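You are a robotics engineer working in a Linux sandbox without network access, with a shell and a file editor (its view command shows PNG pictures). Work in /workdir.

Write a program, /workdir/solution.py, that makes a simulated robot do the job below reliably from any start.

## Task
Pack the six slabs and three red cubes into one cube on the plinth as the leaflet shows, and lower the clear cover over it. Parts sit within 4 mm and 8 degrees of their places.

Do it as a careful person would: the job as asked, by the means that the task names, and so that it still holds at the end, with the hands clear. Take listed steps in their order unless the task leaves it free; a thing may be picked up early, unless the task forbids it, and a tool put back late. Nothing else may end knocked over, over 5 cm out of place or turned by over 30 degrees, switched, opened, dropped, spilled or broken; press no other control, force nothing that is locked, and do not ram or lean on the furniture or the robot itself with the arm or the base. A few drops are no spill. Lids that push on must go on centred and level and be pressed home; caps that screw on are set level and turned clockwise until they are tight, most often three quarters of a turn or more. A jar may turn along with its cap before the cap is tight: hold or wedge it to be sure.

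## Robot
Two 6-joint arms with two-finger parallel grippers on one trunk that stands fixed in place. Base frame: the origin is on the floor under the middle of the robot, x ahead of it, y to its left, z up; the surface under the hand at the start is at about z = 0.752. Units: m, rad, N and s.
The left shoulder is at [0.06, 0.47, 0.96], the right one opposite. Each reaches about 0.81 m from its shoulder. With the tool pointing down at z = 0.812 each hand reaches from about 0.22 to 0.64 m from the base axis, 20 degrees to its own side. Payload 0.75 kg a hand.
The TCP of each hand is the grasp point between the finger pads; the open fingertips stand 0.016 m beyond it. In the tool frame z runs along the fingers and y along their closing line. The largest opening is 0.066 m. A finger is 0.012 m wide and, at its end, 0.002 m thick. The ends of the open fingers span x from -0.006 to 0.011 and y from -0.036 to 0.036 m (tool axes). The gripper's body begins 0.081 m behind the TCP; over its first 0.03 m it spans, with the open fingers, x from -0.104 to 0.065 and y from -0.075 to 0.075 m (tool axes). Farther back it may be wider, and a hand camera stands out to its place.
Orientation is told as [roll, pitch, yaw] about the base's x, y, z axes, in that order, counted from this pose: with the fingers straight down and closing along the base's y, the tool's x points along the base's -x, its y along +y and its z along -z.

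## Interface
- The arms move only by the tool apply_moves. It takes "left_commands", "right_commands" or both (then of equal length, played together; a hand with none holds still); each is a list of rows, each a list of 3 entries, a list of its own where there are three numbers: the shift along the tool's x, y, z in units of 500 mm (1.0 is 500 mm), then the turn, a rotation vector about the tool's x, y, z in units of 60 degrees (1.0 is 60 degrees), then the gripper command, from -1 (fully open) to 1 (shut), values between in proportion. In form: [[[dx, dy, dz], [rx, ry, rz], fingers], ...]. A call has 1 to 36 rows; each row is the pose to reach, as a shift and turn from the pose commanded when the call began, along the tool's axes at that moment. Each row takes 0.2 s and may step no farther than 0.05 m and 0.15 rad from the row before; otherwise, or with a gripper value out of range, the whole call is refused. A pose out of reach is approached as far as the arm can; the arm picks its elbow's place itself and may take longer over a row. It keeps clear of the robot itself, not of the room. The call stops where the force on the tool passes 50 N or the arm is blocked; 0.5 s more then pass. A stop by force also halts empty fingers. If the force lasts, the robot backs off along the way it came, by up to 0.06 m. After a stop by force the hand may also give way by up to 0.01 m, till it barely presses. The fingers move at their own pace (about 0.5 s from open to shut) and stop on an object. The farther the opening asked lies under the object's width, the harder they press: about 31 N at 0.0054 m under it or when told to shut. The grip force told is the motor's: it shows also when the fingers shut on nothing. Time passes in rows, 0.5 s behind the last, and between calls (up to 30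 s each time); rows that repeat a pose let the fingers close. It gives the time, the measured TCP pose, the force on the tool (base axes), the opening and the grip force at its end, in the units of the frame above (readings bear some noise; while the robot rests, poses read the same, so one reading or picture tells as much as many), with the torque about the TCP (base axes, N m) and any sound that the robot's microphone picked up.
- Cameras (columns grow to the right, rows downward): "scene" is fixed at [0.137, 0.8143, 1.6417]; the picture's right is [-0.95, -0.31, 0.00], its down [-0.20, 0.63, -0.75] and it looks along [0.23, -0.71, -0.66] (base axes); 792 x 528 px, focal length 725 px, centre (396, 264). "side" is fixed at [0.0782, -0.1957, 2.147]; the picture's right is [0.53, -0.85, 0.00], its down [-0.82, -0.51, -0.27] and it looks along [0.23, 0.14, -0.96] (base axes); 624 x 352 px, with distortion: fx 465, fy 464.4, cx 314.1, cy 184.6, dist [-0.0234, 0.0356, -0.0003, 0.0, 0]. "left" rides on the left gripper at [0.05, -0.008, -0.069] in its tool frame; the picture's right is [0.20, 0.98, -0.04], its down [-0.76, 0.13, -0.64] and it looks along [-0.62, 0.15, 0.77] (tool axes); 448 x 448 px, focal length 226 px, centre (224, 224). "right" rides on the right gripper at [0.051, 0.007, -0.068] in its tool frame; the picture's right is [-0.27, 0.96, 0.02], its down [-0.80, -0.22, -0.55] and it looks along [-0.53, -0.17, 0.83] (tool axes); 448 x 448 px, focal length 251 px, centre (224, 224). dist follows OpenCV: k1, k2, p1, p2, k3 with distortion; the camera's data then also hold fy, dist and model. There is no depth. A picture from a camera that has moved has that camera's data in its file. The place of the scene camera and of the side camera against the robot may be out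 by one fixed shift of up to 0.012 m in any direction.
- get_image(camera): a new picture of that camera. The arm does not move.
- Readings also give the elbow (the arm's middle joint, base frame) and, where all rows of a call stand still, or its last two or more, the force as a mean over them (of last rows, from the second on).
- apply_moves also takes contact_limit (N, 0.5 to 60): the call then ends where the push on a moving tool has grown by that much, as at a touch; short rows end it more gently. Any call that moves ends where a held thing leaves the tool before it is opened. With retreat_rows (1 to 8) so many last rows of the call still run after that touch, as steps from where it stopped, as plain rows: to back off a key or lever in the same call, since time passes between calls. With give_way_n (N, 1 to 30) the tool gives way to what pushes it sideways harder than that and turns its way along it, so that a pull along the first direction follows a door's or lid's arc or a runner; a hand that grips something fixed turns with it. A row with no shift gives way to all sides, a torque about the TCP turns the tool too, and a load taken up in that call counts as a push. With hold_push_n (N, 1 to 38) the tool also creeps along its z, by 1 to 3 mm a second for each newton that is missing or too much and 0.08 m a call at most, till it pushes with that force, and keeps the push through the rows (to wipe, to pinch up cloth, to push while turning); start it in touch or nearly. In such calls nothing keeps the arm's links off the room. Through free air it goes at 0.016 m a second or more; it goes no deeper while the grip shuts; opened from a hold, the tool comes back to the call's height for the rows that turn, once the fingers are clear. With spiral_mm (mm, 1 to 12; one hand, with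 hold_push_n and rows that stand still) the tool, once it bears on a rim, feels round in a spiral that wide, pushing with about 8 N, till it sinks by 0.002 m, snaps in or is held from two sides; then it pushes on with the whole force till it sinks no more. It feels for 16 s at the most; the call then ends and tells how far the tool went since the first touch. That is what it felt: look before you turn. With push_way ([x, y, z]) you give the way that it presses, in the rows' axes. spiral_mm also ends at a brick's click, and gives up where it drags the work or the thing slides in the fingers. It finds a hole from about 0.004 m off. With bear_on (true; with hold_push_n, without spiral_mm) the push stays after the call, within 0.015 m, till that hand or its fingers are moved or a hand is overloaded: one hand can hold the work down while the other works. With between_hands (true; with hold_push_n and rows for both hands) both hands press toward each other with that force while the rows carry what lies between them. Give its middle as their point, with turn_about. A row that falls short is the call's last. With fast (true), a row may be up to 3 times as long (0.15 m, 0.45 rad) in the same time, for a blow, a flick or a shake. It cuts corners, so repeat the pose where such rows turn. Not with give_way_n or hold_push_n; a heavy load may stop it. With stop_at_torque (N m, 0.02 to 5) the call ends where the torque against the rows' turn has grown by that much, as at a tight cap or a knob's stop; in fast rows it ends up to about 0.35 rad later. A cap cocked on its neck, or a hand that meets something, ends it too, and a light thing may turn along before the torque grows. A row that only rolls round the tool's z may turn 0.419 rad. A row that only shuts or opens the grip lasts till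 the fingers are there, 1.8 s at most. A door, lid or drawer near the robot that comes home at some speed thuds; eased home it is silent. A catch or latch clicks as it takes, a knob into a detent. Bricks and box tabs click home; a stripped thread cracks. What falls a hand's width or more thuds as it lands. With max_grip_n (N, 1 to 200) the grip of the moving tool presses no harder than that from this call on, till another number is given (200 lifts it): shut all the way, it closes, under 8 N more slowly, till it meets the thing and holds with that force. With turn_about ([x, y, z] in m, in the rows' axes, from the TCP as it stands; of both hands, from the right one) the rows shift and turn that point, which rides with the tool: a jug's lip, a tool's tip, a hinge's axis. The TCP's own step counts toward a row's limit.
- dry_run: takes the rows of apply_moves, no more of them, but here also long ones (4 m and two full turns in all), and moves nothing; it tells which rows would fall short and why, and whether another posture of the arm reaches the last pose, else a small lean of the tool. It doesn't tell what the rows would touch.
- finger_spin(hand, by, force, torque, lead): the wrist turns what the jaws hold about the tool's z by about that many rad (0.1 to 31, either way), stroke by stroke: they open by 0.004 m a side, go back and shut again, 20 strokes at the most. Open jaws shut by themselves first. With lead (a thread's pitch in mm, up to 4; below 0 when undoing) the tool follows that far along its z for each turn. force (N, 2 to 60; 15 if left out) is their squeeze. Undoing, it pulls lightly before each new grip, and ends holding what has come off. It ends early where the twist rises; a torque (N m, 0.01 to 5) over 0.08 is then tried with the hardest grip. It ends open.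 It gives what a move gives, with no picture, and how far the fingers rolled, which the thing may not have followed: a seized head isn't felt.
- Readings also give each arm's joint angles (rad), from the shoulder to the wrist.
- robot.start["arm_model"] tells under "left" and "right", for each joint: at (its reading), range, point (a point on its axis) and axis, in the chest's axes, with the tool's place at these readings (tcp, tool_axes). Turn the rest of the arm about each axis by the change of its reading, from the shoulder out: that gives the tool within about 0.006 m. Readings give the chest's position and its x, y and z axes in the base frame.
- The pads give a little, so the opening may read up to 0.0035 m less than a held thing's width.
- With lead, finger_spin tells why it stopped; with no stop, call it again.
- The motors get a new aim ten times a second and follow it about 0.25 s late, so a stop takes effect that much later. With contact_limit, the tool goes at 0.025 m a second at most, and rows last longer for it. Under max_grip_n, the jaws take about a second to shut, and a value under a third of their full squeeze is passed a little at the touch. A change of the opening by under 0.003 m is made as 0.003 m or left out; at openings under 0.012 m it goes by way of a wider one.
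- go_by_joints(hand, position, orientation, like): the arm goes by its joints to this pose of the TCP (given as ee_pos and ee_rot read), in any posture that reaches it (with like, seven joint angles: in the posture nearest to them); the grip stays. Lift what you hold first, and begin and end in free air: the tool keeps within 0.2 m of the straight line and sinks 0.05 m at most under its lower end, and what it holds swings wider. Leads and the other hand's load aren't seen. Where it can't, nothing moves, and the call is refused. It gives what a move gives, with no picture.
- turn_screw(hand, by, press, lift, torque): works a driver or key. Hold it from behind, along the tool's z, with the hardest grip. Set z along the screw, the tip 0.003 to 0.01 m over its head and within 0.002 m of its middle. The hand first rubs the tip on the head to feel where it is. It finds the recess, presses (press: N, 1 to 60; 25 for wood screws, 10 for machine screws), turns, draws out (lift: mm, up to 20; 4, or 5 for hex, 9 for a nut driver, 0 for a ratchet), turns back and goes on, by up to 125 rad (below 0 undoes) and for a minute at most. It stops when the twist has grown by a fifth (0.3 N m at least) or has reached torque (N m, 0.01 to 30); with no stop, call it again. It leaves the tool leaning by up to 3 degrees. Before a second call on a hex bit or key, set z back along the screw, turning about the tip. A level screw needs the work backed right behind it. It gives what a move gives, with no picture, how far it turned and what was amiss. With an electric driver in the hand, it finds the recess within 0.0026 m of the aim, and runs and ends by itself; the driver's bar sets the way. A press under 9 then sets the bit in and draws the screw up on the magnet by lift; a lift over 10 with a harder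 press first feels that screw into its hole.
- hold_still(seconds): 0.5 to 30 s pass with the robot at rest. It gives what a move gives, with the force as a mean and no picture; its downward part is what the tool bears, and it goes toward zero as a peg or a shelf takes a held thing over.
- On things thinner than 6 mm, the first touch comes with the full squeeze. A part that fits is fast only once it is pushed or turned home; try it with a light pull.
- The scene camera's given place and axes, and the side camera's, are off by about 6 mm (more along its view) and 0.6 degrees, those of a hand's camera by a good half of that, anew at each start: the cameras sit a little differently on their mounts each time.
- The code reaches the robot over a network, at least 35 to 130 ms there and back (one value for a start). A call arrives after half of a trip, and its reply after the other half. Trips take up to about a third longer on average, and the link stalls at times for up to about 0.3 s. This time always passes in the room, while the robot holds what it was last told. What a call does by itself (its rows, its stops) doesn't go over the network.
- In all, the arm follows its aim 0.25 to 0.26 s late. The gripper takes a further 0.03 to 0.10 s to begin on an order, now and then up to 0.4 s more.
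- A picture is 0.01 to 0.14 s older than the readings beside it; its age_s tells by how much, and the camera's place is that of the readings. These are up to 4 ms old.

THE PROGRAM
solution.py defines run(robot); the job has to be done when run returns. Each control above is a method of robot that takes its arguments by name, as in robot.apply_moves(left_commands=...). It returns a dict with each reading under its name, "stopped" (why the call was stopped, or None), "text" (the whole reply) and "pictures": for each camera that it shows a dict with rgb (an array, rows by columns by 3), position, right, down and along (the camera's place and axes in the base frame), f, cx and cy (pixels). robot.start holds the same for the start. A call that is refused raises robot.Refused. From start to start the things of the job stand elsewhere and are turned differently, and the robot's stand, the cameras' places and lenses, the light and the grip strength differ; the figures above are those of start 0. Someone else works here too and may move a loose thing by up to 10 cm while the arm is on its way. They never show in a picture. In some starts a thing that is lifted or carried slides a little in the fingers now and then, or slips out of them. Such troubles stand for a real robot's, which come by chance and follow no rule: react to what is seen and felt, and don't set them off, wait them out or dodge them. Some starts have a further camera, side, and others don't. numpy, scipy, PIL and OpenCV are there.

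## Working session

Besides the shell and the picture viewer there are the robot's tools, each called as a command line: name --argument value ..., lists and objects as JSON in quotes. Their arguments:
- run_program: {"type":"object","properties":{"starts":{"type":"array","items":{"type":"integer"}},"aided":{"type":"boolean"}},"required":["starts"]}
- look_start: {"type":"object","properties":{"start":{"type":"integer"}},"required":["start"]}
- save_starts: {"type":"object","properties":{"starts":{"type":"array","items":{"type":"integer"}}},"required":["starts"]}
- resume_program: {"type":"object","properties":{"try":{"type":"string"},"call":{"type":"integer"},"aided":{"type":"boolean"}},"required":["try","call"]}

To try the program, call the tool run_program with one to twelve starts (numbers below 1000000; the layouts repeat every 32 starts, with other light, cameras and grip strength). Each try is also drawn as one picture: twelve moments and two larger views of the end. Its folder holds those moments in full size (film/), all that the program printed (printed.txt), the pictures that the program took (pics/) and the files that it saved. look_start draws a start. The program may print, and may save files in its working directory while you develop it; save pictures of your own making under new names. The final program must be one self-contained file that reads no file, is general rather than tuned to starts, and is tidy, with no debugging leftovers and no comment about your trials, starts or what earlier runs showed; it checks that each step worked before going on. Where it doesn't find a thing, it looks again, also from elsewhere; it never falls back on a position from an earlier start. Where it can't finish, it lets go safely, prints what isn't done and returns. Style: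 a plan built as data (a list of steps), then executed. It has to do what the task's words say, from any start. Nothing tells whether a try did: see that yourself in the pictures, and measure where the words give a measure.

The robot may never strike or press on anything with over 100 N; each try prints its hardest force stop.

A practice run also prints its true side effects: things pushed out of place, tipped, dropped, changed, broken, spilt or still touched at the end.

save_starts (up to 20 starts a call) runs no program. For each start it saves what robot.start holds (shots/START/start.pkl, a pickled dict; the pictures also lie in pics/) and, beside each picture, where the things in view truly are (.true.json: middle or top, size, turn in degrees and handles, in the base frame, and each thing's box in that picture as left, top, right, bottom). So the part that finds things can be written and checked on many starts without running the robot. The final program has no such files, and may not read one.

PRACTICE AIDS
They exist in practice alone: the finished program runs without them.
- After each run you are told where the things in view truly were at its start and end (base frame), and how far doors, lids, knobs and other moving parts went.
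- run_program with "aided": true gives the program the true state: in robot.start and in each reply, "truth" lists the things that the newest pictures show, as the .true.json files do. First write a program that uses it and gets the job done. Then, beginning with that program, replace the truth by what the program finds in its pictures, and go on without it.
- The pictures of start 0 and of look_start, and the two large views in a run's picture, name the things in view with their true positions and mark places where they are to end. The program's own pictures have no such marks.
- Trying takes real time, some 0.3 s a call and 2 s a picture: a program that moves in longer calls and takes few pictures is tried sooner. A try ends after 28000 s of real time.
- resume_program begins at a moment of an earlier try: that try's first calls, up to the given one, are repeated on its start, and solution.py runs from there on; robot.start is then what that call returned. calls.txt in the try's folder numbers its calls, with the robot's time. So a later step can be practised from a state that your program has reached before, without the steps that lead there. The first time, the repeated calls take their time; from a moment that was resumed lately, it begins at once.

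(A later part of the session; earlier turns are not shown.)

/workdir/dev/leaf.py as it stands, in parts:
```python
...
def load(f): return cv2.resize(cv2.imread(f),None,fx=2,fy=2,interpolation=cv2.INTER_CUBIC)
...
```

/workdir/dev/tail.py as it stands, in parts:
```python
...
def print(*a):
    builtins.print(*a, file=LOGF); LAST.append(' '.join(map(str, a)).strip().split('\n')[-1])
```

```bash
cd /workdir && cat src/f_job.py
```

```text
# --------------------------------------------------------------------------------------- job

# A part's place is given by its lowest cell and its cells along x, y and z. It goes there by a
# "way" of offsets from that place, each with a tolerance (mm): down beside its neighbours, then
# over to them. The fingers reach "depth" down its sides.
Part = namedtuple("Part", "colour corner cells depth way")

LEAFLET = [
    Part("cream", (1, 0, 0), (2, 2, 1), 14, ((-3, 3, 8, 1.5), (-3, 3, 0, 3), (1, -1, 0, 3))),
    Part("red", (0, 0, 0), (1, 1, 1), 13, ((-6, 3, 9, 2), (1.5, 3, 7, 1.2), (1.5, 3, 0, 3), (0.5, -1, 0, 3))),
    Part("red", (1, 1, 1), (1, 1, 1), 14, ((-0.7, 0.7, 3, 3), (-0.7, 0.7, 1, 0.9))),
    Part("green", (1, 2, 0), (2, 1, 2), 16, ((-3, 7, 9, 2), (-3, -1.5, 7, 1.2), (-3, -1.5, 0, 3), (1, -0.5, 0, 3))),
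    Part("blue", (0, 1, 0), (1, 2, 2), 16, ((-7, 6, 9, 2), (1.5, -1.5, 7, 1.4), (1.5, -1.5, 0, 3))),
    Part("cream", (0, 1, 2), (2, 2, 1), 14, ((0.5, -0.5, 3, 3), (0.5, -0.5, 1, 0.9))),
    Part("green", (0, 0, 1), (2, 1, 2), 16, ((0.5, -8, 18, 2), (0.5, -4, 3, 3), (0.5, -0.3, 1, 0.9))),
    Part("blue", (2, 0, 1), (1, 2, 2), 16, ((8, -6, 18, 2), (4, -3, 3, 3), (0.4, -0.4, 1, 0.9))),
    Part("red", (2, 2, 2), (1, 1, 1), 7, ((4, 4, 13.5, 3), (0.5, 0.5, 13.5, 0.9))),
]
UPPER = [part for part in LEAFLET if part.corner[2] + part.cells[2] == 3]
CORE = LEAFLET[2]  # hidden and shut in by the others in the end
NEARLY = (11 * MM, 18 * DEG)  # a part no farther than this from its place can be pushed home

# The plinth's ways are planned in paces. The higher the cover is pushed, the fewer are made at a time.
PACE = 6 * MM
PACES_AT_HEIGHT = {12 * MM: 9, 24 * MM: 5, 38 * MM: 3}


class Job(Worker):
    def __init__(self, robot):
        super().__init__(robot)
        self.plinth, self.cover = self.scene.plinth, self.scene.cover
        self.origin, self.nudged = None, []
        self.calibrated = self.drawn = self.closed = self.centred = False

    def survey(self):
        if not self.calibrated:
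            for arm in self.arms:
                arm.go_by_joints(arm.rest)
            for arm in self.arms:
                self.use(arm)
                self.calibrate()
                for x, y, distance, heading in ((0.46, 0.2, 0.34, 30), (0.54, 0.14, 0.27, -40), (0.53, 0.27, 0.27, 100),
                                                (0.38, 0.27, 0.28, 20), (0.39, 0.12, 0.28, 10), (0.42, 0.01, 0.28, 40)):
                    self.look_at(np.array([x, y * arm.sign, self.floor()]), distance, heading * DEG)
            self.calibrated = True
        self.find_all()
        self.search("board")
        self.origin = self.plinth.place()

    def surveyed(self):
        return self.origin is not None

    def calibrate(self):
        """Finds how the hand's camera sits from where it sees the fingers, against the leaflet.

        A glint on a finger can mislead, so the fit that suits most of the pictures is kept.
        """
        arm, shots, results = self.arm, [], []
        for yaw, roll, opening in ((22, 0, 0.4), (12, 30, 0.55), (5, 0, 0.7), (12, -30, 0.85), (12, 0, 1)):
            ahead = rotation(-yaw * DEG * arm.sign * Z) @ rotation(-35 * DEG * Y) @ rotation(roll * DEG * Z)
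            arm.move(pose((0.52, 0.1 * arm.sign - 0.04, self.floor() + 0.21), ahead @ FINGERS_DOWN))
            arm.set_opening(opening * WIDEST)
            shots.append((finger_shape(arm.opening), View(self.picture(), arm)))
        before = self.belief.state()
        for first, depth in itertools.product(range(len(shots)), (-2, -1, 0, 1, 2)):
            arm.camera.correct(depth * arm.depthwise)
            merit = 0
            for arm.fingers.shape, view in shots[first:] + shots[:first]:
                state = self.belief.state()
                match, = self.scene.match(view, [arm.fingers])
                merit += match.found
                if match.found < 0.82:
                    self.belief.restore(state)
            results.append((merit, self.belief.state()))
            self.belief.restore(before)
        self.belief.restore(max(results, key=lambda result: result[0])[1])
        trace("calibrate", arm, results)

    def sliding_room(self, shifts):
        """For shifts of the plinth: how far it stays from other things, and a toll for coming too near."""
        rim = np.vstack([np.linspace(a, b, 12) for _, a, b in sides(self.plinth.half())]) - 6 * MM * Z
        rims = carry(self.plinth.place(), rim) + shifts[:, None]
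        rooms = self.scene.clearance(rims, [self.plinth] + self.on_plinth())
        return rooms, 6 * (np.maximum(10 * MM - rooms, 0) / (5 * MM)) ** 2

    def slide_route(self, prices):
        """The plinth's best way, by two straight legs, to a place; "prices" rates the places."""
        place, shifts = self.plinth.place(), grid(np.arange(-45, 46), np.arange(-25, 26), (0,)) * PACE
        rooms, tolls = self.sliding_room(shifts)
        ends = prices(place[:3, 3] + shifts) + (np.maximum(0.02 - rooms, 0) / 0.01) ** 2
        routes = []
        for index in np.argsort(ends + 5 * norm(shifts, axis=1))[:40]:
            bends = np.vstack([shifts[index], shifts[::3]])
            ways = np.concatenate([np.linspace(0 * bends, bends, 15), np.linspace(bends, shifts[index], 15)])
            cells = np.int32(np.round(ways / PACE))
            legs = np.repeat([norm(bends, axis=1), norm(bends - shifts[index], axis=1)], 15, 0) / 15
            costs = 5 * (legs * (1 + tolls[(cells + (45, 25, 0)) @ (51, 1, 0)])).sum(0) + ends[index]
            costs[0] -= 0.05
            routes.append((costs.min(), [bends[costs.argmin()], shifts[index]]))
        return [moved(place, shift) for shift in min(routes, key=lambda route: route[0])[1]]

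    def on_plinth(self):
        inward = inverse(self.plinth.place())
        return [body for body in self.scene.known() if body.kind not in FLAT and body is not self.held
                and (abs(inward @ body.place())[:2, 3] < self.plinth.half()[:2] + 8 * MM).all()]

    def draw_plinth(self):
        """Slides the plinth, held by its rim, to where both hands can work on it upright."""
        def prices(spots):
            reach = np.max([norm((spots - arm.shoulder)[:, :2], axis=1) + 0.015 * arm.sign for arm in self.arms], 0)
            return (np.maximum(reach - 0.545, 0) / 0.015) ** 2 + (np.maximum(0.345 - spots[:, 0], 0) / 0.018) ** 2

        self.inspect(self.plinth)
        self.find_all()
        for body in self.on_plinth():
            self.set_aside(body)
        route = self.slide_route(prices)
        trace("route", route)
        stops = [inverse(self.table.place()) @ moved(start, share * (end - start)[:3, 3])
                 for start, end in zip([self.plinth.place()] + route, route) for share in (0.33, 0.67, 1)]
        seats = [(stop, 60 * norm(stop - stops[-1])) for stop in stops]
        grip = self.choose([self.plinth], lambda _: seats, self.table, RIM_HEIGHT)
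        if not grip:
            return self.make_room([self.plinth])
        self.take(grip)
        way = [*itertools.takewhile(lambda stop: stop is not grip.seat, stops), grip.seat]
        self.arm.move(*(self.table.place() @ stop @ inverse(self.plinth.value) for stop in way), step=8 * MM)
        self.plinth.loosen(4 * LOOSE)
        self.let_go(self.table)
        self.plinth.pin([2, 3, 4], twist(self.plinth.value, grip.seat)[2:5], [0.3 * MM, 0.1 * DEG, 0.1 * DEG])
        self.drawn = self.inspect(self.plinth) and norm(twist(self.plinth.place(), route[-1])[:2]) < 15 * MM

    def plinth_drawn(self):
        return self.drawn

    def make_room(self, bodies):
        """Sets aside the loose thing that is nearest to one of these bodies."""
        def distance(other):
            return min(norm((other.place() - body.place())[:2, 3]) - body.half()[0] - other.half()[0]
                       for body in bodies)

        loose = [body for body in self.scene.known() if body.kind not in FLAT and body not in bodies + self.on_plinth()]
        if not any(self.set_aside(body) for body in sorted(loose, key=distance) if distance(body) < 0.05):
            raise Setback(f"there is no way to take the {bodies[0].kind} thing")

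    def seat(self, part):
        """The pose of a part's place, in the plinth's frame."""
        middle = (np.array(part.corner) + np.array(part.cells) / 2 - (1.5, 1.5, 0)) * CELL
        middle[2] += PLINTH_HEIGHT / 2 - RIM_HEIGHT
        return pose(middle * self.scene.size.value, rotation(90 * DEG * Z * (part.cells[0] < part.cells[1])))

    def misfit(self, body, seat):
        """The shift and turn from a seat on the plinth to a body, in the plinth's axes."""
        place, form = inverse(self.plinth.place()) @ body.place(), FORMS[body.kind][0]
        return min((twist(seat @ pose(axes=turn), place) for turn in body.fitting_turns(form)), key=norm)

    def occupant(self, part, shift=3.5 * MM, turn=6.5 * DEG):
        """The body that is in a part's place, within these limits, or None."""
        for body in self.on_plinth():
            if body.kind == part.colour and body.missed < 2:
                miss = self.misfit(body, self.seat(part))
                if norm(miss[:3]) < shift and norm(miss[3:]) < turn:
                    return body
        return None

    def packed(self, part):
        """Once the cube is whole, a part that stands out a little is left to be squared up."""
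        return (self.closed or bool(self.occupant(part))
                or all(self.occupant(other, 6 * MM, 9 * DEG) for other in LEAFLET))

    def lay_flat(self, body, seat):
        """Takes in that a body lies level, at the height of a seat."""
        body.pin([2, 3, 4], -self.misfit(body, seat)[2:5], [0.4 * MM, 0.3 * DEG, 0.3 * DEG])
        body.freedom = LEVEL

    def audit(self, body):
        """Looks anew at all that is on the plinth, and notes which parts lie flat or are wedged."""
        for other in self.on_plinth():
            other.attach(self.plinth)
            other.loosen(other.wander(0.7))
        self.plinth.loosen(self.plinth.wander(1))
        self.inspect(body, 3, carry(self.plinth.place(), (0.02 + 0.004 * len(self.on_plinth())) * Z))
        occupants = {part: self.occupant(part, *NEARLY) for part in LEAFLET}
        for part, other in occupants.items():
            if other and other.freedom is LOOSE:
                miss = self.misfit(other, self.seat(part))
                if part.corner[2] or abs(miss[2]) < 1.8 * MM and norm(miss[3:5]) * other.half()[0] < 1.2 * MM:
                    self.lay_flat(other, self.seat(part))
        lowest = {part: other for part, other in occupants.items()
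                  if other and other.freedom is not LOOSE and part.corner[2] == 0}
        full = sum(part.cells[0] * part.cells[1] for part in lowest if self.packed(part)) == 9
        for part, other in lowest.items():
            if full and other.freedom is LEVEL:
                other.loosen(other.wander(0.5))
                other.pin([0, 1, 5], -self.misfit(other, self.seat(part))[[0, 1, 5]], [0.5 * MM, 0.5 * MM, 0.5 * DEG])
            other.freedom = WEDGED if full else LEVEL
        if all(occupants.values()):
            occupants[CORE].reset(self.seat(CORE), WEDGED)
        trace("audit", self)

    def nudge(self, part, axis):
        """Pushes a part along one of the plinth's axes into its place; tells if there was a way to."""
        body = self.occupant(part, *NEARLY)
        miss = self.misfit(body, self.seat(part))
        self.nudged.append((part, axis))
        shift = np.eye(3)[axis] * (np.copysign(0.2 * MM, miss[axis]) - miss[axis])
        if not self.shove(body, self.plinth.place() @ moved(body.value, shift, -miss[3:]), 15 * MM, body):
            return False
        self.audit(body)
        return True

    def grip_for(self, bodies, seat, depth, drop=0):
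        """The best grip that takes one of the bodies to a seat on the plinth without turning it over, or None."""
        def seats(body):
            return [(seat @ pose(axes=turn), 0) for turn in body.fitting_turns(FORMS[body.kind][0]) if turn[2, 2] == 1]

        return self.choose(bodies, seats, self.plinth, depth, drop)

    def pack(self, part):
        """Puts a part in its place, or does the next thing that this needs."""
        self.find_all()
        earlier = [self.occupant(other) for other in LEAFLET[:LEAFLET.index(part)]]
        if not all(earlier) or self.packed(part):
            return
        near = self.occupant(part, *NEARLY)
        if near and near.freedom is LEVEL:
            axis = abs(self.misfit(near, self.seat(part))[:2]).argmax()
            if any(self.nudge(*push) for push in self.bulges() + [(part, axis)]):
                return
        strays = sorted(set(self.on_plinth()) - set(earlier), key=lambda body: -body.place()[2, 3])
        spare = strays or [body for body in self.scene.known(part.colour) if body not in earlier]
        grip = None
        if len(strays) < 2 and spare[0].kind == part.colour:
            grip = self.grip_for(spare, self.seat(part), part.depth * MM, (part.way[-1][2] + 2) * MM)
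        if not grip:
            return any(self.set_aside(body) for body in spare) or self.make_room(spare)
        self.take(grip)
        tops = [(inverse(self.plinth.place()) @ body.place())[2, 3] + body.half()[2] for body in earlier]
        foot = self.seat(part)[2, 3] - grip.body.half()[2]
        clear = max(max(tops + [0]) - foot, 8 * MM) / MM + 7
        if not self.place(grip.seat, self.plinth, [(*part.way[0][:2], clear, 1.5), *part.way]):
            raise Setback("the part caught on something")
        if part.corner[2] == 0:
            self.arm.sink(2.5 * MM)
        self.let_go(self.plinth)
        grip.body.correct(np.r_[-part.way[-1][2] * MM * Z, 0, 0, 0])
        self.audit(grip.body)

    def bulges(self):
        """The upper parts that stand out of the cube, the worst first, each with the axis."""
        found = {}
        for part, axis in itertools.product(UPPER, (0, 1)):
            if body := self.occupant(part, *NEARLY):
                corners = carry(inverse(self.plinth.place()) @ body.place(), body.corners())
                allowed = (1.9 + 0.3 * self.nudged.count((part, axis)) ** 3) * MM
                found[part, axis] = abs(corners[:, axis]).max() - 1.5 * CELL * self.scene.size.value[0] - allowed
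        return [push for push in sorted(found, key=found.get, reverse=True) if found[push] > 0]

    def square_up(self):
        self.nudge(*self.bulges()[0])

    def squared(self):
        return self.closed or not self.bulges()

    def cover_seat(self):
        return pose((PLINTH_HEIGHT + COVER_HEIGHT) / 2 * Z * self.scene.size.value)

    def lower_cover(self):
        self.closed = False
        self.find_all()
        if not all(map(self.packed, LEAFLET)):
            return
        parts = {part: self.occupant(part, *NEARLY) for part in LEAFLET}
        corners = np.vstack([carry(body.value, body.corners()) for body in parts.values()])
        middle = (corners.min(0) + corners.max(0)) / 2
        grip = self.grip_for([self.cover], self.cover_seat(), 14 * MM)
        if not grip:
            return self.set_aside(self.cover) or self.make_room([self.cover])
        self.take(grip)
        top = (3 * CELL - RIM_HEIGHT) * self.scene.size.value[2] / MM
        entry = [(*middle[:2] / MM, top + rise, tolerance)
                 for rise, tolerance in ((21, 2), (8, 3), (4, 0.9), (0, 0.99), (-4, 0.99))]
        way = entry + [(*middle[:2] / MM / 2, top - 22, 1.5), (0, 0, 15, 1.5), (0, 0, 0.5, 1.6)]
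        if not any(self.place(grip.seat, self.plinth, way) for _ in range(2)):
            raise Setback("the cover caught on something")
        self.arm.sink(2.5 * MM)
        self.let_go(self.plinth)
        self.sighted.clear()
        self.audit(self.cover)
        for part in UPPER:
            parts[part].missed += 2 * (parts[part] not in self.sighted)
        self.closed = self.cover_sits(5 * MM) and all(map(self.packed, LEAFLET))
        self.centred = self.cover_sits(1.8 * MM)
        if self.closed:
            self.lay_flat(self.cover, self.cover_seat())

    def cover_sits(self, shift):
        miss = self.misfit(self.cover, self.cover_seat())
        return not self.cover.missed and norm(miss[:2]) < shift and abs(miss[2]) < 3 * MM and norm(miss[3:]) < 5 * DEG

    def covered(self):
        return self.closed and self.cover_sits(7 * MM)

    def stretches(self):
        """Pushes square to the plinth's sides that shorten its way back, the best first: shift and height."""
        place, cells = self.plinth.place(), np.arange(-45, 46)
        shifts = grid(cells, cells, (0,)) @ place[:3, :3].T * PACE
        tolls = self.sliding_room(shifts)[1].reshape(91, 91)
        left = norm(shifts - (self.origin - place)[:3, 3], axis=1).reshape(91, 91) / PACE
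        left += np.maximum(left - 4, 0) ** 4
        for _ in range(90):
            left = np.minimum(left, 1 + cv2.erode(left + tolls, cv2.getStructuringElement(cv2.MORPH_CROSS, (3, 3))))
        options = []
        for (ahead, _, _), (height, most) in itertools.product(sides(0), PACES_AT_HEIGHT.items()):
            way = tuple(np.int32(45 + np.outer(ahead[:2], np.arange(most) + 1)))
            gains = left[45, 45] - left[way] - tolls[way].cumsum() - height / 0.05
            options += [(gain, place[:3, :3] @ ahead * paces * PACE, height) for paces, gain in enumerate(gains, 1)]
        return [option[1:] for option in sorted(options, key=lambda option: -option[0]) if option[0] > 0]

    def return_plinth(self):
        """Pushes the plinth one stretch of the way back. Pushed at its foot, the cover holds the parts flush."""
        self.search("plinth")
        turn = np.clip(twist(self.plinth.place(), self.origin)[5], -5 * DEG, 5 * DEG)
        self.centred, give = False, 7 * MM
        for shift, height in self.stretches():
            goal = moved(resting(self.cover), shift + give * unit(shift), turn * Z)
            if self.shove(self.cover, goal, height, self.plinth):
                self.cover.loosen(self.cover.wander(2))
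                return self.audit(self.cover)
        raise Setback("there is no room to push the plinth")

    def plinth_returned(self):
        if not self.surveyed():
            return False
        miss = twist(self.plinth.place(), self.origin)
        return norm(miss[:2]) < (43 if self.centred else 37) * MM and abs(miss[5]) < 28 * DEG

    def centre_cover(self):
        """The fingers shut toward where the knob belongs, lest they shove the cover against the parts."""
        miss = self.misfit(self.cover, self.cover_seat())
        seat = moved(self.cover.value, -miss[:3], -miss[3:])
        grip = self.choose([self.cover], lambda _: [(seat, 0)], self.plinth, 14 * MM)
        if not grip:
            raise Setback("the cover's knob is out of reach")
        aside = -miss[:3] @ (seat @ grip.hold)[:3, 1] * Y
        self.take(grip._replace(hold=grip.hold @ pose(aside)), 1 * MM)
        self.cover.correct(np.r_[aside, 0, 0, 0])
        self.look()
        self.scene.fit_held([self.view], self.cover)
        self.steer(lambda: self.plinth.place() @ seat @ inverse(self.cover.value), self.cover.value[:3, 3], 1 * MM)
        self.let_go(self.plinth)
        self.audit(self.cover)
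        self.centred = self.cover_sits(2.3 * MM)

    def cover_centred(self):
        return self.centred

    def recover(self):
        """After a setback: frees the hand and sees what became of the work."""
        if self.held:
            self.free_hand()
        if self.drawn and self.search("plinth") and self.on_plinth():
            self.audit(self.plinth)

    def withdraw(self):
        if self.held:
            self.free_hand()
        self.use(None)


# A step is given up after so many "tries". If it is "vital", the job then ends.
Step = namedtuple("Step", "name action done details tries vital", defaults=((), 10, True))

PLAN = [
    Step("find the things of the job", Job.survey, Job.surveyed, tries=3),
    Step("draw the plinth into reach", Job.draw_plinth, Job.plinth_drawn, vital=False),
    *(Step(f"pack the {part.colour} part at cell {part.corner}", Job.pack, Job.packed, (part,)) for part in LEAFLET),
    Step("square up the cube", Job.square_up, Job.squared, tries=16, vital=False),
    Step("lower the cover over the cube", Job.lower_cover, Job.covered),
    Step("push the plinth back to where it stood", Job.return_plinth, Job.plinth_returned, tries=9, vital=False),
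    Step("centre the cover", Job.centre_cover, Job.cover_centred, tries=3, vital=False),
]


def run(robot):
    """Always works at the first step that is not done, so that what came undone is mended."""
    job, tries, upset = Job(robot), {step: step.tries for step in PLAN}, False

    def undone():
        return [step for step in PLAN if not step.done(job, *step.details)]

    while (step := next((step for step in undone() if tries[step] or step.vital), None)) and tries[step]:
        tries[step] -= 1
        trace("step", job, step)
        try:
            if upset:
                job.recover()
            upset = False
            if not step.done(job, *step.details):
                step.action(job, *step.details)
        except (Setback, robot.Refused) as setback:
            print(f"Setback in '{step.name}': {setback}")
            upset = True
    left = [step.name for step in undone()]
    try:
        job.withdraw()
    except (Setback, robot.Refused):
        left.append("take the hands clear")
    print("Not done: " + "; ".join(left) if left else "The cube is packed and covered.")
```

```bash
cd /workdir && cat dev/t_faces.py; cat dev/lib.py; cat dev/ed.py; cat dev/build.sh; cat dev/final.sh; cat dev/resume.sh
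```

```text
from lib import *
def trace(*a): pass
BROWNER=99
def silhouette(v,b):
    m=cv2.erode(v.paint([carry(b.place(),b.corners())],0)*v.free,np.ones((5,5)))>0
    top=v.paint([carry(b.place(),b.corners()[1::2])],0)>0
    return np.uint8(v.colours[m&top]),np.uint8(v.colours[m&~top])
out=[]
for run in sys.argv[1:]:
    run=os.path.basename(run)
    try: L,S=load_run(run); j=restore(L,S[1]); reds=[b.place()[:3,3] for b in restore(L,S[40]).scene.known('red')]
    except Exception as e: print(run,e); continue
    for n in [1,2,3,4,5,6,13,14]:
        if S[n]['arm']!='left': continue
        j=restore(L,S[n],j); j.scene.sought=None; v=View(picture(S[n]),j.arm); seen=j.scene.track(v)
        found=[b for b,m in seen.items() if b.kind=='red' and m.share>.8 and b.known]
        rec=[(b.place()[:3,3],silhouette(v,b),j.scene.footing(b)) for b in found]
        x=[b for b in j.scene.bodies if b.kind=='cream'][1]; x.kind='red'; x.known=False
        if j.scene.find(v,x): rec.append((x.place()[:3,3],silhouette(v,x),j.scene.footing(x)))
        x.kind='cream'
        for p,s,f in rec: out.append((run,n,p,min(norm(p-r) for r in reds),f,s,cv2.getRectSubPix(np.uint8(v.colours),(64,64),tuple(map(float,v.project(p))))))
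    print(run,len(out),flush=True)
pickle.dump(out,open(f'/workdir/tmp/faces/{run}.pkl','wb'))
import sys,glob,time,pickle,os
sys.path.insert(0,'/workdir'); sys.path.insert(0,'/workdir/exp')
TR=[]
def trace(*a): TR.append(a)
for _f in sorted(glob.glob('/workdir/'+os.environ.get('SRC','src')+'/*.py')): exec(compile(open(_f).read(),_f,'exec'))
from mont import mont
np.set_printoptions(suppress=True,linewidth=220,precision=3)
COL=dict(red=(0,0,255),green=(0,255,0),blue=(255,128,0),cream=(255,0,255),board=(255,255,0),plinth=(0,255,255),cover=(255,255,255),fingers=(0,128,255))
def draw(scene,view,text='',z=2,bodies=None):
    im=cv2.resize(np.uint8(255*(view.colours[...,::-1]/255)**.75),None,fx=z,fy=z,interpolation=cv2.INTER_CUBIC)
    B=scene.known() if bodies is None else bodies
    if B:
        S,_=scene.sample(view,B)
        if len(S.points):
            m,su,_=view.measure(S,2.5)
            for u,o,ok in zip(view.project(S.points),S.owner,(su>.5)&(abs(m)<1.5)):
                cv2.circle(im,tuple(np.int32(((u+.5)*z-.5).round()).tolist()),1,(0,255,0) if ok else (255,0,255),-1)
    cv2.putText(im,text,(3,16),0,.55,(0,255,255),1)
    return im
class Dummy:
    Refused=RuntimeError
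    def __init__(s,start): s.start=start
def load_run(run):
    L=pickle.load(open(f'/workdir/runs/{run}/log.pkl','rb')); return L,{s['n']:s for s in L['snaps']}
def restore(L,s,job=None):
    job=job or Job(Dummy(L['start'])); it=job.belief.items
    job.belief.restore(s['state'])
    for i,p in zip(it,s['parents']):
        if p is not None: i.parent=it[p]
    for b,(k,f) in zip(job.scene.bodies,s['bodies']): b.known=k; b.shape=FORMS[b.kind][f]
    job.scene.sought=s.get('sought')
    for b,l in zip(job.scene.bodies,s.get('free',s.get('level',[]))): b.freedom=(LOOSE,LEVEL,WEDGED)[int(l)]
    for a,(ang,o) in zip(job.arms,s['arms']): a.linkage.angles=ang; a.opening=o
    job.arm=[a for a in job.arms if a.side==s['arm']][0]
    job.held=next((b for b in job.scene.bodies if b.parent is job.arm.tool),None)
    return job
def picture(s): return dict(s['pic'],rgb=cv2.imdecode(s['png'],1))
def sub(path, old, new):
    path='/workdir/'+path; s=open(path).read(); assert s.count(old)==1, (path, s.count(old), old); open(path,'w').write(s.replace(old,new))
def cut(path,a,b,new):
    path='/workdir/'+path; s=open(path).read(); i=s.index(a); j=s.index(b,i); open(path,'w').write(s[:i]+new+s[j:])
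G,B,V,A,W,J=['src/'+n+'.py' for n in 'a_geometry b_belief c_vision d_arm e_worker f_job'.split()]
cd /workdir; cat src/*.py dev/tail.py > solution.py; python3 -m py_compile solution.py && wc -l src/*.py | tail -1
cd /workdir; cat src/*.py | grep -v '^ *trace(' | python3 -c "
import sys,re
s=sys.stdin.read()
s=re.sub(r'\n+(# -{10,})',r'\n\n\n\1',s)
open('solution.py','w').write(s.rstrip()+'\n')"; python3 -m py_compile solution.py && wc -l solution.py; grep -n trace solution.py
# resume.sh RUN N [experiment.py] : dev solution that starts from the belief at picture N of RUN
cd /workdir; bash dev/build.sh; sed -n '/^class Dummy/,/^def picture/p' dev/lib.py >> solution.py
cat >> solution.py <<EOT
RealJob = Job
def resumed(robot):
    global Job
    Job = RealJob
    L, S = load_run('$1'); j = restore(L, S[$2]); j.robot = robot; r = robot.hold_still(seconds=0.5)
    for a in j.arms: a.robot = robot; a.take(r); a.grip = float(np.clip(1 - 2 * a.opening / WIDEST, -1, 1)); a.settle()
    for b in j.scene.bodies: b.seen_from = [X, Y, Z]
    j.origin = restore(L, S[14]).plinth.place(); j.calibrated = j.drawn = True; DEV['job'] = j
    experiment(j, robot)
    return j
Job = resumed
def experiment(j, robot): pass
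EOT
[ -n "$3" ] && cat $3 >> solution.py; python3 -m py_compile solution.py
```

```bash
cd /workdir && cat dev/tail.py; cat dev/show.py; cat dev/sum.py; cat dev/seg.py; cat dev/ends.sh
```

```text
# ======================= development wrapper (not part of the final program)
import pickle, traceback
np.set_printoptions(suppress=True, linewidth=200, precision=1)
DEV = dict(n=0, calls=0, snaps=[], truth={}, notes=[], job=None, moves=[])
def f1(a, k=1e3): return '[' + ' '.join('%.1f' % v for v in np.ravel(a) * k) + ']'
def snapshot(w):
    it = w.belief.items
    return dict(state=w.belief.state(), parents=[it.index(i.parent) if getattr(i, 'parent', None) else None for i in it], arm=w.arm.side,
                bodies=[(b.known, [f is b.shape for f in FORMS[b.kind]].index(True)) for b in w.scene.bodies], sought=w.scene.sought, free=[[b.freedom is f for f in (LOOSE, LEVEL, WEDGED)].index(True) for b in w.scene.bodies],
                arms=[(a.linkage.angles, a.opening) for a in w.arms], truth=DEV.get('last'), call=DEV['calls'])
def overlay(scene, view, text):
    im = np.uint8(255 * (view.colours[..., ::-1] / 255) ** .75).copy()
    if scene.known():
        S, _ = scene.sample(view, scene.known())
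        if len(S.points):
            m, su, _ = view.measure(S, 2.5)
            for u, ok in zip(view.project(S.points), (su > .5) & (abs(m) < 1.5)):
                cv2.circle(im, tuple(np.int32(u.round()).tolist()), 1, (0, 255, 0) if ok else (255, 0, 255), -1)
    cv2.putText(im, text, (3, 16), 0, .55, (0, 255, 255), 1)
    return im
def true_report(job):
    T = DEV.get('last')
    if not T: return
    pl = [t for t in T if 'plinth' in t['name']]
    if not pl: return
    pl = pl[0]; P = job.plinth.place(); yaw = np.degrees(np.arctan2(P[1, 0], P[0, 0])); yaw += (pl['yaw'] - yaw + 45) % 90 - 45
    k = job.scene.size.value[0]; out = []
    for t in T:
        kind = 'cover' if 'cover' in t['name'] else t['name'].split()[0]
        d = (np.array(t['centre']) - pl['centre']) @ rotation(yaw * DEG * Z)
        if norm(d[:2]) < .06 and kind in ('red', 'green', 'blue', 'cream', 'cover'):
            i, e = min([(i, d - job.seat(p)[:3, 3]) for i, p in enumerate(LEAFLET) if p.colour == kind] or [(9, d - .0626 * k * Z)], key=lambda q: norm(q[1]))
            out.append((i, '%s%s y%.0f t%d' % (kind[0:2], f1(e), (t['yaw'] - yaw + 45) % 90 - 45, (t['tilt'] + 45) % 90 - 45)))
    print('  TRUE', f1(pl['centre'][:2]), ' '.join(o for _, o in sorted(out)))
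def trace(kind, *a):
    if kind == 'picture':
        if DEV['n'] > 420: raise RuntimeError('dev cut')
        DEV['n'] += 1; DEV['notes'] = []; DEV['snaps'].append(dict(snapshot(a[0]), n=DEV['n'], pic={k: v for k, v in a[1].items() if k != 'rgb'}, png=cv2.imencode('.png', a[1]['rgb'])[1]))
    elif kind == 'track': DEV['notes'].append(' '.join('%s%d/%d' % (b.kind[:2], m.share * 10, m.found * 10) for b, m in zip(a[1], a[2]) if m.share))
    elif kind == 'again':
        if not a[3] or a[2].found > a[3] + .08: DEV['notes'].append('AGAIN %s %.2f/%.2f>%.2f/%d' % (a[1].kind, a[2].share, a[3], a[2].found, a[2].edges))
    elif kind == 'find':
        if a[2].found > .75 and a[2].share > .5: DEV['notes'].append('F:%s%d/%d/%d' % (a[1].kind[:3], a[2].share * 10, a[2].found * 100, a[2].edges))
    elif kind == 'plausible': DEV['notes'].append('P%.1f,%.2f,%.0f' % (a[1], a[2], a[3] * 1e3))
    elif kind == 'best': DEV['best'] = a
    elif kind == 'aim': DEV['moves'].append(dict(side=a[0].side, kind=a[1], aim=a[2], q0=a[0].linkage.angles, c0=a[0].command, fw=a[0].forward, n=DEV['n'], held=bool(DEV['job'].held)))
    elif kind == 'sent':
        if DEV['moves'] and DEV['moves'][-1]['n'] == DEV['n']: DEV['moves'][-1].update(q1=a[0].linkage.angles, c1=a[0].command, load=a[0].loads(a[0].command)[1])
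    elif kind == 'looked':
        w = a[0]; print('   #%d c%d %s k%d' % (DEV['n'], DEV['calls'], w.arm.side[0], len(w.scene.known())), ' | '.join(dict.fromkeys(DEV['notes'])))
        DEV['snaps'][-1]['jpg'] = cv2.imencode('.jpg', overlay(w.scene, View(a[1], w.arm), str(DEV['n'])), [1, 92])[1]
    elif kind == 'steer':
        w = DEV['job']; print('      miss', f1(a[0]), f1(a[1], 1 / DEG), *(('held', f1(w.held.value[:3, 3]), f1(w.held.value[:2, 2], 1 / DEG)) if w.held else ()))
    elif kind == 'grip' and not a[0]: print('  no grip')
    elif kind == 'grip':
        a = DEV['best']; g = a[1]; print('  grip', g.arm.side, g.body.kind, f1(g.body.place()[:3, 3]), 'lean %.0f %.0f' % (np.degrees(np.arccos(min(1, -a[2][2, 2]))), np.degrees(np.arcsin(a[3][2, 0]))), 'w', f1([g.width, g.opening]), 'cost %.1f' % a[4])
    elif kind == 'gripped': print('  gripped', f1([a[0].width, a[1]]))
    elif kind == 'calibrate': print('  calibrate', a[0].side, f1(sorted(r[0] for r in a[1]), 20), f1(twist(a[0].bracket, a[0].camera.value)))
    elif kind == 'weed': DEV['notes'] += ['WEED'] * (not a[0].known)
    elif kind == 'route': print('  route', f1(DEV['job'].plinth.place()[:2, 3]), *[f1(p[:2, 3]) for p in a[0]])
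    elif kind == 'audit':
        j = a[0]; ms = [(p.colour, j.misfit(j.occupant(p, .012, 9), j.seat(p))) for p in LEAFLET if j.occupant(p, .012, 9)] + [('co', j.misfit(j.cover, j.cover_seat()))] * (j.cover in j.on_plinth())
        print('  SEEN', f1(j.plinth.place()[:2, 3]), ' '.join('%s%s y%.0f t%.0f' % (c[:2], f1(m[:3]), m[5] / DEG, norm(m[3:5]) / DEG) for c, m in ms)); true_report(j)
    elif kind == 'step':
        DEV['job'] = a[0]; print('STEP', a[1].name, 'call', DEV['calls'], 'k %.3f' % a[0].scene.size.value[0])
    else: print('  ', kind, *a)
class Spy:
    def __init__(self, robot): self.robot = robot
    def __getattr__(self, name):
        f = getattr(self.robot, name)
        if name in ('start', 'Refused'): return f
        def call(**kw):
            DEV['calls'] += 1; r = f(**kw)
            if r.get('truth') and name == 'get_image': DEV['last'] = r['truth']
            if name != 'get_image' and 'short' in r['text']: print('   SHORT', [l for l in r['text'].split('\n') if 'short' in l])
            return r
        return call
real_run = run
def run(robot):
    try: real_run(Spy(robot))
    except Exception: print(traceback.format_exc())
    finally:
        st = {k: v for k, v in robot.start.items() if k != 'pictures'}; st['pictures'] = {c: {k: v for k, v in p.items() if k != 'rgb'} for c, p in robot.start['pictures'].items()}
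        pickle.dump(dict(start=st, snaps=DEV['snaps'], moves=DEV['moves']), open('log.pkl', 'wb'))
        LOGF.close(); builtins.print('done', DEV['n'], '%dMB' % (resource.getrusage(0).ru_maxrss / 1024), LAST[-1][:150])
import builtins
import faulthandler, resource; LOGF = open('trace.txt', 'w', buffering=1); faulthandler.enable(LOGF); LAST = ['']
def print(*a):
    builtins.print(*a, file=LOGF); LAST.append(' '.join(map(str, a)).strip().split('\n')[-1])
# show.py RUN n1 a-b RUN2 n ... : overlays from runs -> tmp/a.png
import sys,pickle,cv2
sys.path.insert(0,'/workdir'); from mont import mont
ims=[]
for a in sys.argv[1:]:
    if '_' in a:
        S={s['n']:s for s in pickle.load(open(f'/workdir/runs/{a}/log.pkl','rb'))['snaps']}; tag=a.split('start')[1]; continue
    a=a.split('-')
    for n in range(int(a[0]),int(a[-1])+1):
        if n in S and 'jpg' in S[n]:
            im=cv2.imdecode(S[n]['jpg'],1)[:330].copy(); cv2.putText(im,'s'+tag,(3,34),0,.5,(0,255,255),1); ims.append(im)
mont(ims,min(4,len(ims)),'/workdir/tmp/a.png')
# sum.py RUN [from_pic [to_pic]] : trace without the picture lines (lower parts dropped from SEEN/TRUE unless ALL=1)
import sys,re,os
lo=int(sys.argv[2]) if len(sys.argv)>2 else 0; hi=int(sys.argv[3]) if len(sys.argv)>3 else 1e9
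n=0; seen=set()
for l in open(f'/workdir/runs/{sys.argv[1]}/trace.txt'):
    m=re.match(r'\s+#(\d+)',l)
    if m: n=int(m[1]); seen=set(); continue
    if not lo<=n<=hi or l.strip().startswith(('miss','calib','gripped')) or l in seen: continue
    seen.add(l)
    l=l.rstrip().replace('pack the ','').replace(' part at cell','')
    if l.strip().startswith(('SEEN','TRUE')):
        if os.environ.get('NOSEEN'): continue
        l=re.sub(r' y-?0(?= )','',l); l=re.sub(r' t-?0\b','',l)
        p=re.split(r' (?=[a-z]{2}\[)',l)
        if len(p)>6 and not os.environ.get('ALL'): l=' '.join(p[:1]+['..']+p[6:])
    l=re.sub(r"Setback in '[^']*'",'SETBACK',l); l=re.sub(r' k \d\.\d+$','',l)
    print((f'#{n} ' if not l.startswith(' ') else '')+l[:230])
# seg.py RUN a-b : full trace between pictures
import sys,re
a,b=map(int,sys.argv[2].split('-')); n=0; w=int(sys.argv[3]) if len(sys.argv)>3 else 150
for l in open(f'/workdir/runs/{sys.argv[1]}/trace.txt'):
    m=re.match(r'\s+#(\d+)',l)
    if m: n=int(m[1])
    if a<=n<=b: print(l.strip()[:w])
# ends.sh PREFIX : per run the setbacks and the last true state
cd /workdir; for r in runs/$1_start*; do echo "$(basename $r) $(grep TRUE $r/trace.txt | tail -1 | python3 -c "
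import re,sys,math
l=sys.stdin.read(); m=re.findall(r'([a-z]{2})\[(\S+) (\S+) (\S+)\] y(\S+) t(\S+)',l)
print(len(m),'worst part %.1f'%max(math.hypot(*map(float,a[1:4])) for a in m if a[0]!='co'),'cover',['%.1f'%math.hypot(*map(float,a[1:4])) for a in m if a[0]=='co'],'yaw',max(abs(int(a[4])) for a in m))") $(python3 dev/sum.py $(basename $r) | grep -e SETBACK -e 'Not done' | sed 's/SETBACK: //' | cut -c1-48 | tr '\n' ';')"; done
```

```bash
cd /workdir/dev && cat > t_faces2.py <<'EOF'
import glob,pickle,numpy as np,cv2,sys
sys.path.insert(0,'/workdir')
R=[]
for f in sorted(glob.glob('/workdir/tmp/faces/*.pkl')): R+=pickle.load(open(f,'rb'))
def hsv(p):
    if len(p)==0: return np.full(3,np.nan)
    h=cv2.cvtColor(np.float32(np.median(p,0))[None,None]/255,cv2.COLOR_RGB2HSV)[0,0]; h[0]=(h[0]+180)%360-180; return h
import collections
by=collections.defaultdict(list)
for r in R: by[r[0]].append(r)
print(len(R))
nw=0
for run,rs in by.items():
    red=[r for r in rs if r[3]<.02]; wood=[r for r in rs if r[3]>=.02]
    if not red: continue
    T=np.array([hsv(r[5][0]) for r in red]); S=np.array([hsv(r[5][1]) for r in red if len(r[5][1])>10] or [np.full(3,np.nan)])
    if wood or np.ptp(T[:,0])>5:
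        print(run,len(red),'top h %.0f..%.0f s %.2f..%.2f v %.2f..%.2f'%(T[:,0].min(),T[:,0].max(),T[:,1].min(),T[:,1].max(),T[:,2].min(),T[:,2].max()),'| side h %.0f..%.0f s %.2f..%.2f'%(S[:,0].min(),S[:,0].max(),S[:,1].min(),S[:,1].max()),
          ' '.join('W[%.0f %.2f %.2f|%.0f %.2f] f%.0f'%(*hsv(r[5][0]),*hsv(r[5][1])[:2],r[4]*1e3) for r in wood[:3]))
EOF
python3 t_faces2.py
```

```text
834
014_start34 6 top h -11..-3 s 0.41..0.63 v 0.56..0.85 | side h -11..-7 s 0.68..0.79 W[-8 0.48 0.86|nan nan] f11 W[-7 0.60 0.60|-6 0.72] f12 W[-8 0.61 0.72|-6 0.73] f12
014_start38 8 top h -0..9 s 0.43..0.71 v 0.80..0.99 | side h -5..-3 s 0.79..0.89 W[1 0.55 0.96|nan nan] f8 W[1 0.51 0.90|-3 0.81] f10 W[0 0.62 0.87|-1 0.73] f11
014_start39 11 top h 12..19 s 0.39..0.71 v 0.68..0.85 | side h 3..11 s 0.62..0.83 
014_start40 3 top h 1..2 s 0.57..0.60 v 0.92..0.98 | side h -8..-2 s 0.71..0.80 W[1 0.57 0.98|-1 0.74] f9 W[1 0.58 0.93|-2 0.81] f7 W[1 0.63 0.82|0 0.80] f10
014_start41 8 top h 9..11 s 0.35..0.67 v 0.83..1.00 | side h -4..7 s 0.58..0.79 W[10 0.46 0.96|nan nan] f7 W[9 0.65 0.85|8 0.71] f9 W[9 0.68 0.89|8 0.77] f11
014_start43 4 top h 12..13 s 0.69..0.85 v 0.59..0.93 | side h 7..11 s 0.89..0.98 W[12 0.76 0.76|13 0.88] f8 W[11 0.52 0.98|9 0.75] f9 W[14 0.67 0.96|13 0.91] f10
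014_start45 10 top h -1..3 s 0.45..0.67 v 0.84..0.99 | side h -13..0 s 0.71..0.82 W[1 0.54 0.94|-5 0.79] f8 W[1 0.58 0.91|-7 0.79] f10 W[0 0.56 0.98|-3 0.64] f11
015_start35 5 top h 15..20 s 0.59..0.80 v 0.61..0.76 | side h 7..14 s 0.65..0.88 
015_start36 7 top h 16..17 s 0.66..0.74 v 0.36..0.67 | side h 5..14 s 0.67..0.89 W[16 0.54 0.67|nan nan] f8 W[16 0.73 0.52|16 0.81] f10 W[16 0.73 0.62|15 0.84] f10
015_start42 11 top h 10..22 s 0.45..0.73 v 0.68..1.00 | side h 6..11 s 0.74..0.89 
015_start46 8 top h -1..8 s 0.31..0.63 v 0.85..1.00 | side h -6..6 s 0.62..0.76 W[1 0.48 0.99|-0 0.66] f8 W[1 0.48 0.99|-1 0.73] f11 W[2 0.48 0.99|nan nan] f11
015_start47 10 top h 12..17 s 0.41..0.86 v 0.67..1.00 | side h 9..14 s 0.74..0.99 
015_start66 7 top h 0..7 s 0.39..0.71 v 0.77..0.99 | side h -1..4 s 0.74..0.90 W[3 0.52 1.00|-2 0.64] f10 W[2 0.40 1.00|3 0.75] f12 W[4 0.64 0.99|-4 0.80] f12
015_start71 13 top h -1..14 s 0.26..0.67 v 0.69..0.92 | side h -4..3 s 0.72..0.79 
015_start75 5 top h 2..3 s 0.62..0.74 v 0.73..0.97 | side h -6..3 s 0.78..0.85 W[3 0.67 0.95|2 0.74] f8 W[2 0.52 0.99|1 0.72] f10 W[5 0.63 0.96|2 0.79] f11
015_start76 8 top h -3..0 s 0.36..0.71 v 0.69..1.00 | side h -14..-4 s 0.62..0.84 W[0 0.49 1.00|nan nan] f9 W[2 0.40 0.93|-7 0.80] f10 W[-2 0.71 0.83|-6 0.84] f11
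015_start77 7 top h 9..11 s 0.58..0.80 v 0.60..0.90 | side h -2..8 s 0.73..0.95 W[10 0.67 0.87|1 0.86] f7 W[9 0.71 0.82|5 0.70] f10 W[10 0.64 0.86|6 0.85] f10
016_start100 5 top h 5..7 s 0.71..0.78 v 0.64..0.85 | side h -1..5 s 0.77..0.92 W[1 0.54 0.89|nan nan] f7 W[1 0.53 0.84|5 0.89] f10 W[6 0.70 0.82|0 0.81] f11
016_start101 6 top h -8..-6 s 0.54..0.66 v 0.76..0.92 | side h -8..-5 s 0.66..0.84 W[-6 0.59 0.88|-14 0.78] f8 W[-7 0.59 0.81|-12 0.79] f10 W[-6 0.60 0.82|-10 0.83] f10
016_start102 10 top h -2..2 s 0.51..0.70 v 0.71..0.95 | side h -6..-1 s 0.72..0.91 W[0 0.71 0.77|-3 0.86] f9 W[2 0.61 0.96|-9 0.73] f10 W[1 0.63 0.95|-12 0.67] f10
016_start108 7 top h 9..12 s 0.56..0.76 v 0.71..0.99 | side h 3..6 s 0.79..0.86 W[12 0.63 0.99|0 0.66] f9 W[11 0.65 0.91|0 0.56] f11 W[11 0.67 0.81|8 0.85] f11
016_start109 6 top h 6..6 s 0.58..0.69 v 0.80..0.89 | side h -4..3 s 0.66..0.85 W[6 0.63 0.90|0 0.77] f9 W[6 0.64 0.80|0 0.83] f9 W[7 0.69 0.79|1 0.86] f9
016_start76 8 top h -3..1 s 0.36..0.71 v 0.71..1.00 | side h -8..-6 s 0.66..0.86 W[0 0.53 1.00|-5 0.70] f8 W[-1 0.54 1.00|-15 0.62] f11 W[1 0.58 0.89|-4 0.83] f11
017_start106 11 top h 9..14 s 0.50..0.83 v 0.67..0.93 | side h 7..12 s 0.87..0.99 
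017_start128 13 top h 5..17 s 0.33..0.71 v 0.59..0.95 | side h -2..8 s 0.68..0.83 
017_start131 8 top h 0..6 s 0.42..0.66 v 0.73..0.99 | side h -8..-1 s 0.63..0.82 
017_start133 7 top h -1..0 s 0.44..0.56 v 0.67..0.86 | side h -11..-2 s 0.60..0.79 W[-1 0.53 0.82|-3 0.73] f11 W[-1 0.49 0.84|nan nan] f11 W[-1 0.59 0.75|-5 0.72] f11
017_start135 8 top h 3..14 s 0.34..0.73 v 0.65..0.92 | side h -2..2 s 0.68..0.84 W[7 0.57 0.85|1 0.81] f9 W[4 0.70 0.78|3 0.77] f9 W[4 0.64 0.78|2 0.84] f11
020_start134 7 top h -2..0 s 0.48..0.63 v 0.81..1.00 | side h -9..-6 s 0.62..0.81 W[-2 0.46 0.95|nan nan] f8 W[-2 0.34 1.00|-6 0.73] f10 W[-2 0.56 0.94|-4 0.68] f11
020_start136 6 top h 13..14 s 0.59..0.87 v 0.71..0.98 | side h 5..13 s 0.82..0.97 W[14 0.69 0.90|10 0.87] f10 W[14 0.68 0.93|9 0.95] f8 W[14 0.78 0.98|13 0.95] f10
020_start138 7 top h 9..37 s 0.34..0.71 v 0.88..1.00 | side h 3..10 s 0.76..0.90 W[14 0.58 0.99|11 0.78] f12 W[8 0.74 0.99|7 0.88] f12 W[9 0.72 0.99|5 0.85] f12
020_start140 7 top h 12..22 s 0.48..0.72 v 0.95..1.00 | side h 0..9 s 0.51..0.84 W[17 0.59 1.00|nan nan] f9 W[23 0.43 1.00|7 0.78] f11 W[16 0.62 0.99|7 0.86] f11
020_start141 7 top h 5..8 s 0.55..0.73 v 0.67..0.89 | side h -5..4 s 0.71..0.87 W[6 0.64 0.82|-4 0.82] f8 W[6 0.65 0.79|2 0.81] f8 W[6 0.66 0.85|2 0.65] f10
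020_start142 6 top h 16..19 s 0.46..0.72 v 0.85..0.99 | side h 15..18 s 0.82..0.94 W[17 0.60 0.97|nan nan] f10 W[17 0.61 0.98|14 0.87] f11 W[17 0.67 0.93|17 0.90] f11
020_start160 13 top h -1..4 s 0.45..0.65 v 0.65..0.87 | side h -8..0 s 0.67..0.85 
020_start161 7 top h 1..12 s 0.34..0.78 v 0.65..0.98 | side h -9..13 s 0.66..0.93 W[4 0.41 0.85|8 0.81] f7 W[10 0.71 0.60|12 0.79] f10 W[12 0.78 0.66|13 0.90] f11
020_start163 6 top h 16..20 s 0.63..0.82 v 0.59..0.84 | side h 8..12 s 0.85..0.99 W[15 0.67 0.80|15 0.71] f9 W[16 0.74 0.83|14 0.96] f6 W[15 0.57 0.76|7 0.87] f10
022_start16 6 top h -5..-1 s 0.51..0.68 v 0.75..1.00 | side h -6..-2 s 0.71..0.81 W[-4 0.58 0.82|-3 0.70] f9 W[-5 0.55 0.95|-3 0.76] f3 W[-4 0.63 0.61|-5 0.91] f0
022_start162 9 top h 3..8 s 0.48..0.80 v 0.69..0.98 | side h 1..5 s 0.80..0.93 W[5 0.61 0.91|nan nan] f10 W[5 0.56 0.94|5 0.80] f11 W[6 0.72 0.91|-1 0.85] f11
022_start165 7 top h 6..12 s 0.40..0.69 v 0.69..0.86 | side h 5..12 s 0.65..0.95 W[11 0.63 0.82|3 0.73] f8 W[11 0.61 0.75|10 0.84] f10 W[13 0.69 0.76|6 0.80] f10
022_start167 15 top h 13..20 s 0.50..0.86 v 0.69..0.97 | side h 3..13 s 0.80..0.99 
022_start17 6 top h 3..6 s 0.55..0.71 v 0.57..0.80 | side h -2..4 s 0.78..0.82 W[4 0.59 0.80|11 0.65] f9 W[4 0.60 0.85|0 0.77] f9 W[4 0.66 0.69|6 0.79] f10
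022_start18 6 top h 8..19 s 0.27..0.63 v 0.72..0.97 | side h -2..6 s 0.53..0.88 W[8 0.30 0.93|nan nan] f9 W[8 0.50 0.96|4 0.63] f12 W[6 0.59 0.80|-3 0.55] f12
022_start19 14 top h 14..27 s 0.23..0.86 v 0.74..0.99 | side h 9..15 s 0.83..1.00 
022_start20 9 top h -1..13 s 0.37..0.66 v 0.76..0.96 | side h -6..0 s 0.62..0.79 
022_start21 9 top h 11..14 s 0.56..0.82 v 0.76..1.00 | side h 9..13 s 0.82..0.99 W[12 0.82 0.71|10 0.92] f8 W[13 0.76 0.82|9 0.89] f11 W[13 0.82 0.68|11 0.94] f10
023_start199 12 top h 5..23 s 0.20..0.67 v 0.82..1.00 | side h -1..7 s 0.62..0.78 
023_start50 11 top h 4..18 s 0.42..0.74 v 0.78..0.91 | side h 0..3 s 0.73..0.87 
024_start200 8 top h 14..15 s 0.62..0.71 v 0.87..0.92 | side h 4..16 s 0.73..0.95 W[16 0.72 0.78|9 0.92] f10 W[14 0.83 0.64|9 0.86] f10 W[15 0.78 0.72|15 0.91] f10
024_start202 11 top h 14..21 s 0.58..0.88 v 0.69..0.99 | side h 11..18 s 0.88..0.98 
024_start203 10 top h -6..2 s 0.41..0.69 v 0.49..0.87 | side h -6..1 s 0.69..0.85 
024_start51 11 top h 15..23 s 0.51..0.84 v 0.65..0.99 | side h 8..16 s 0.82..1.00 
024_start52 9 top h 10..22 s 0.35..0.79 v 0.91..1.00 | side h 3..10 s 0.78..0.94 
```

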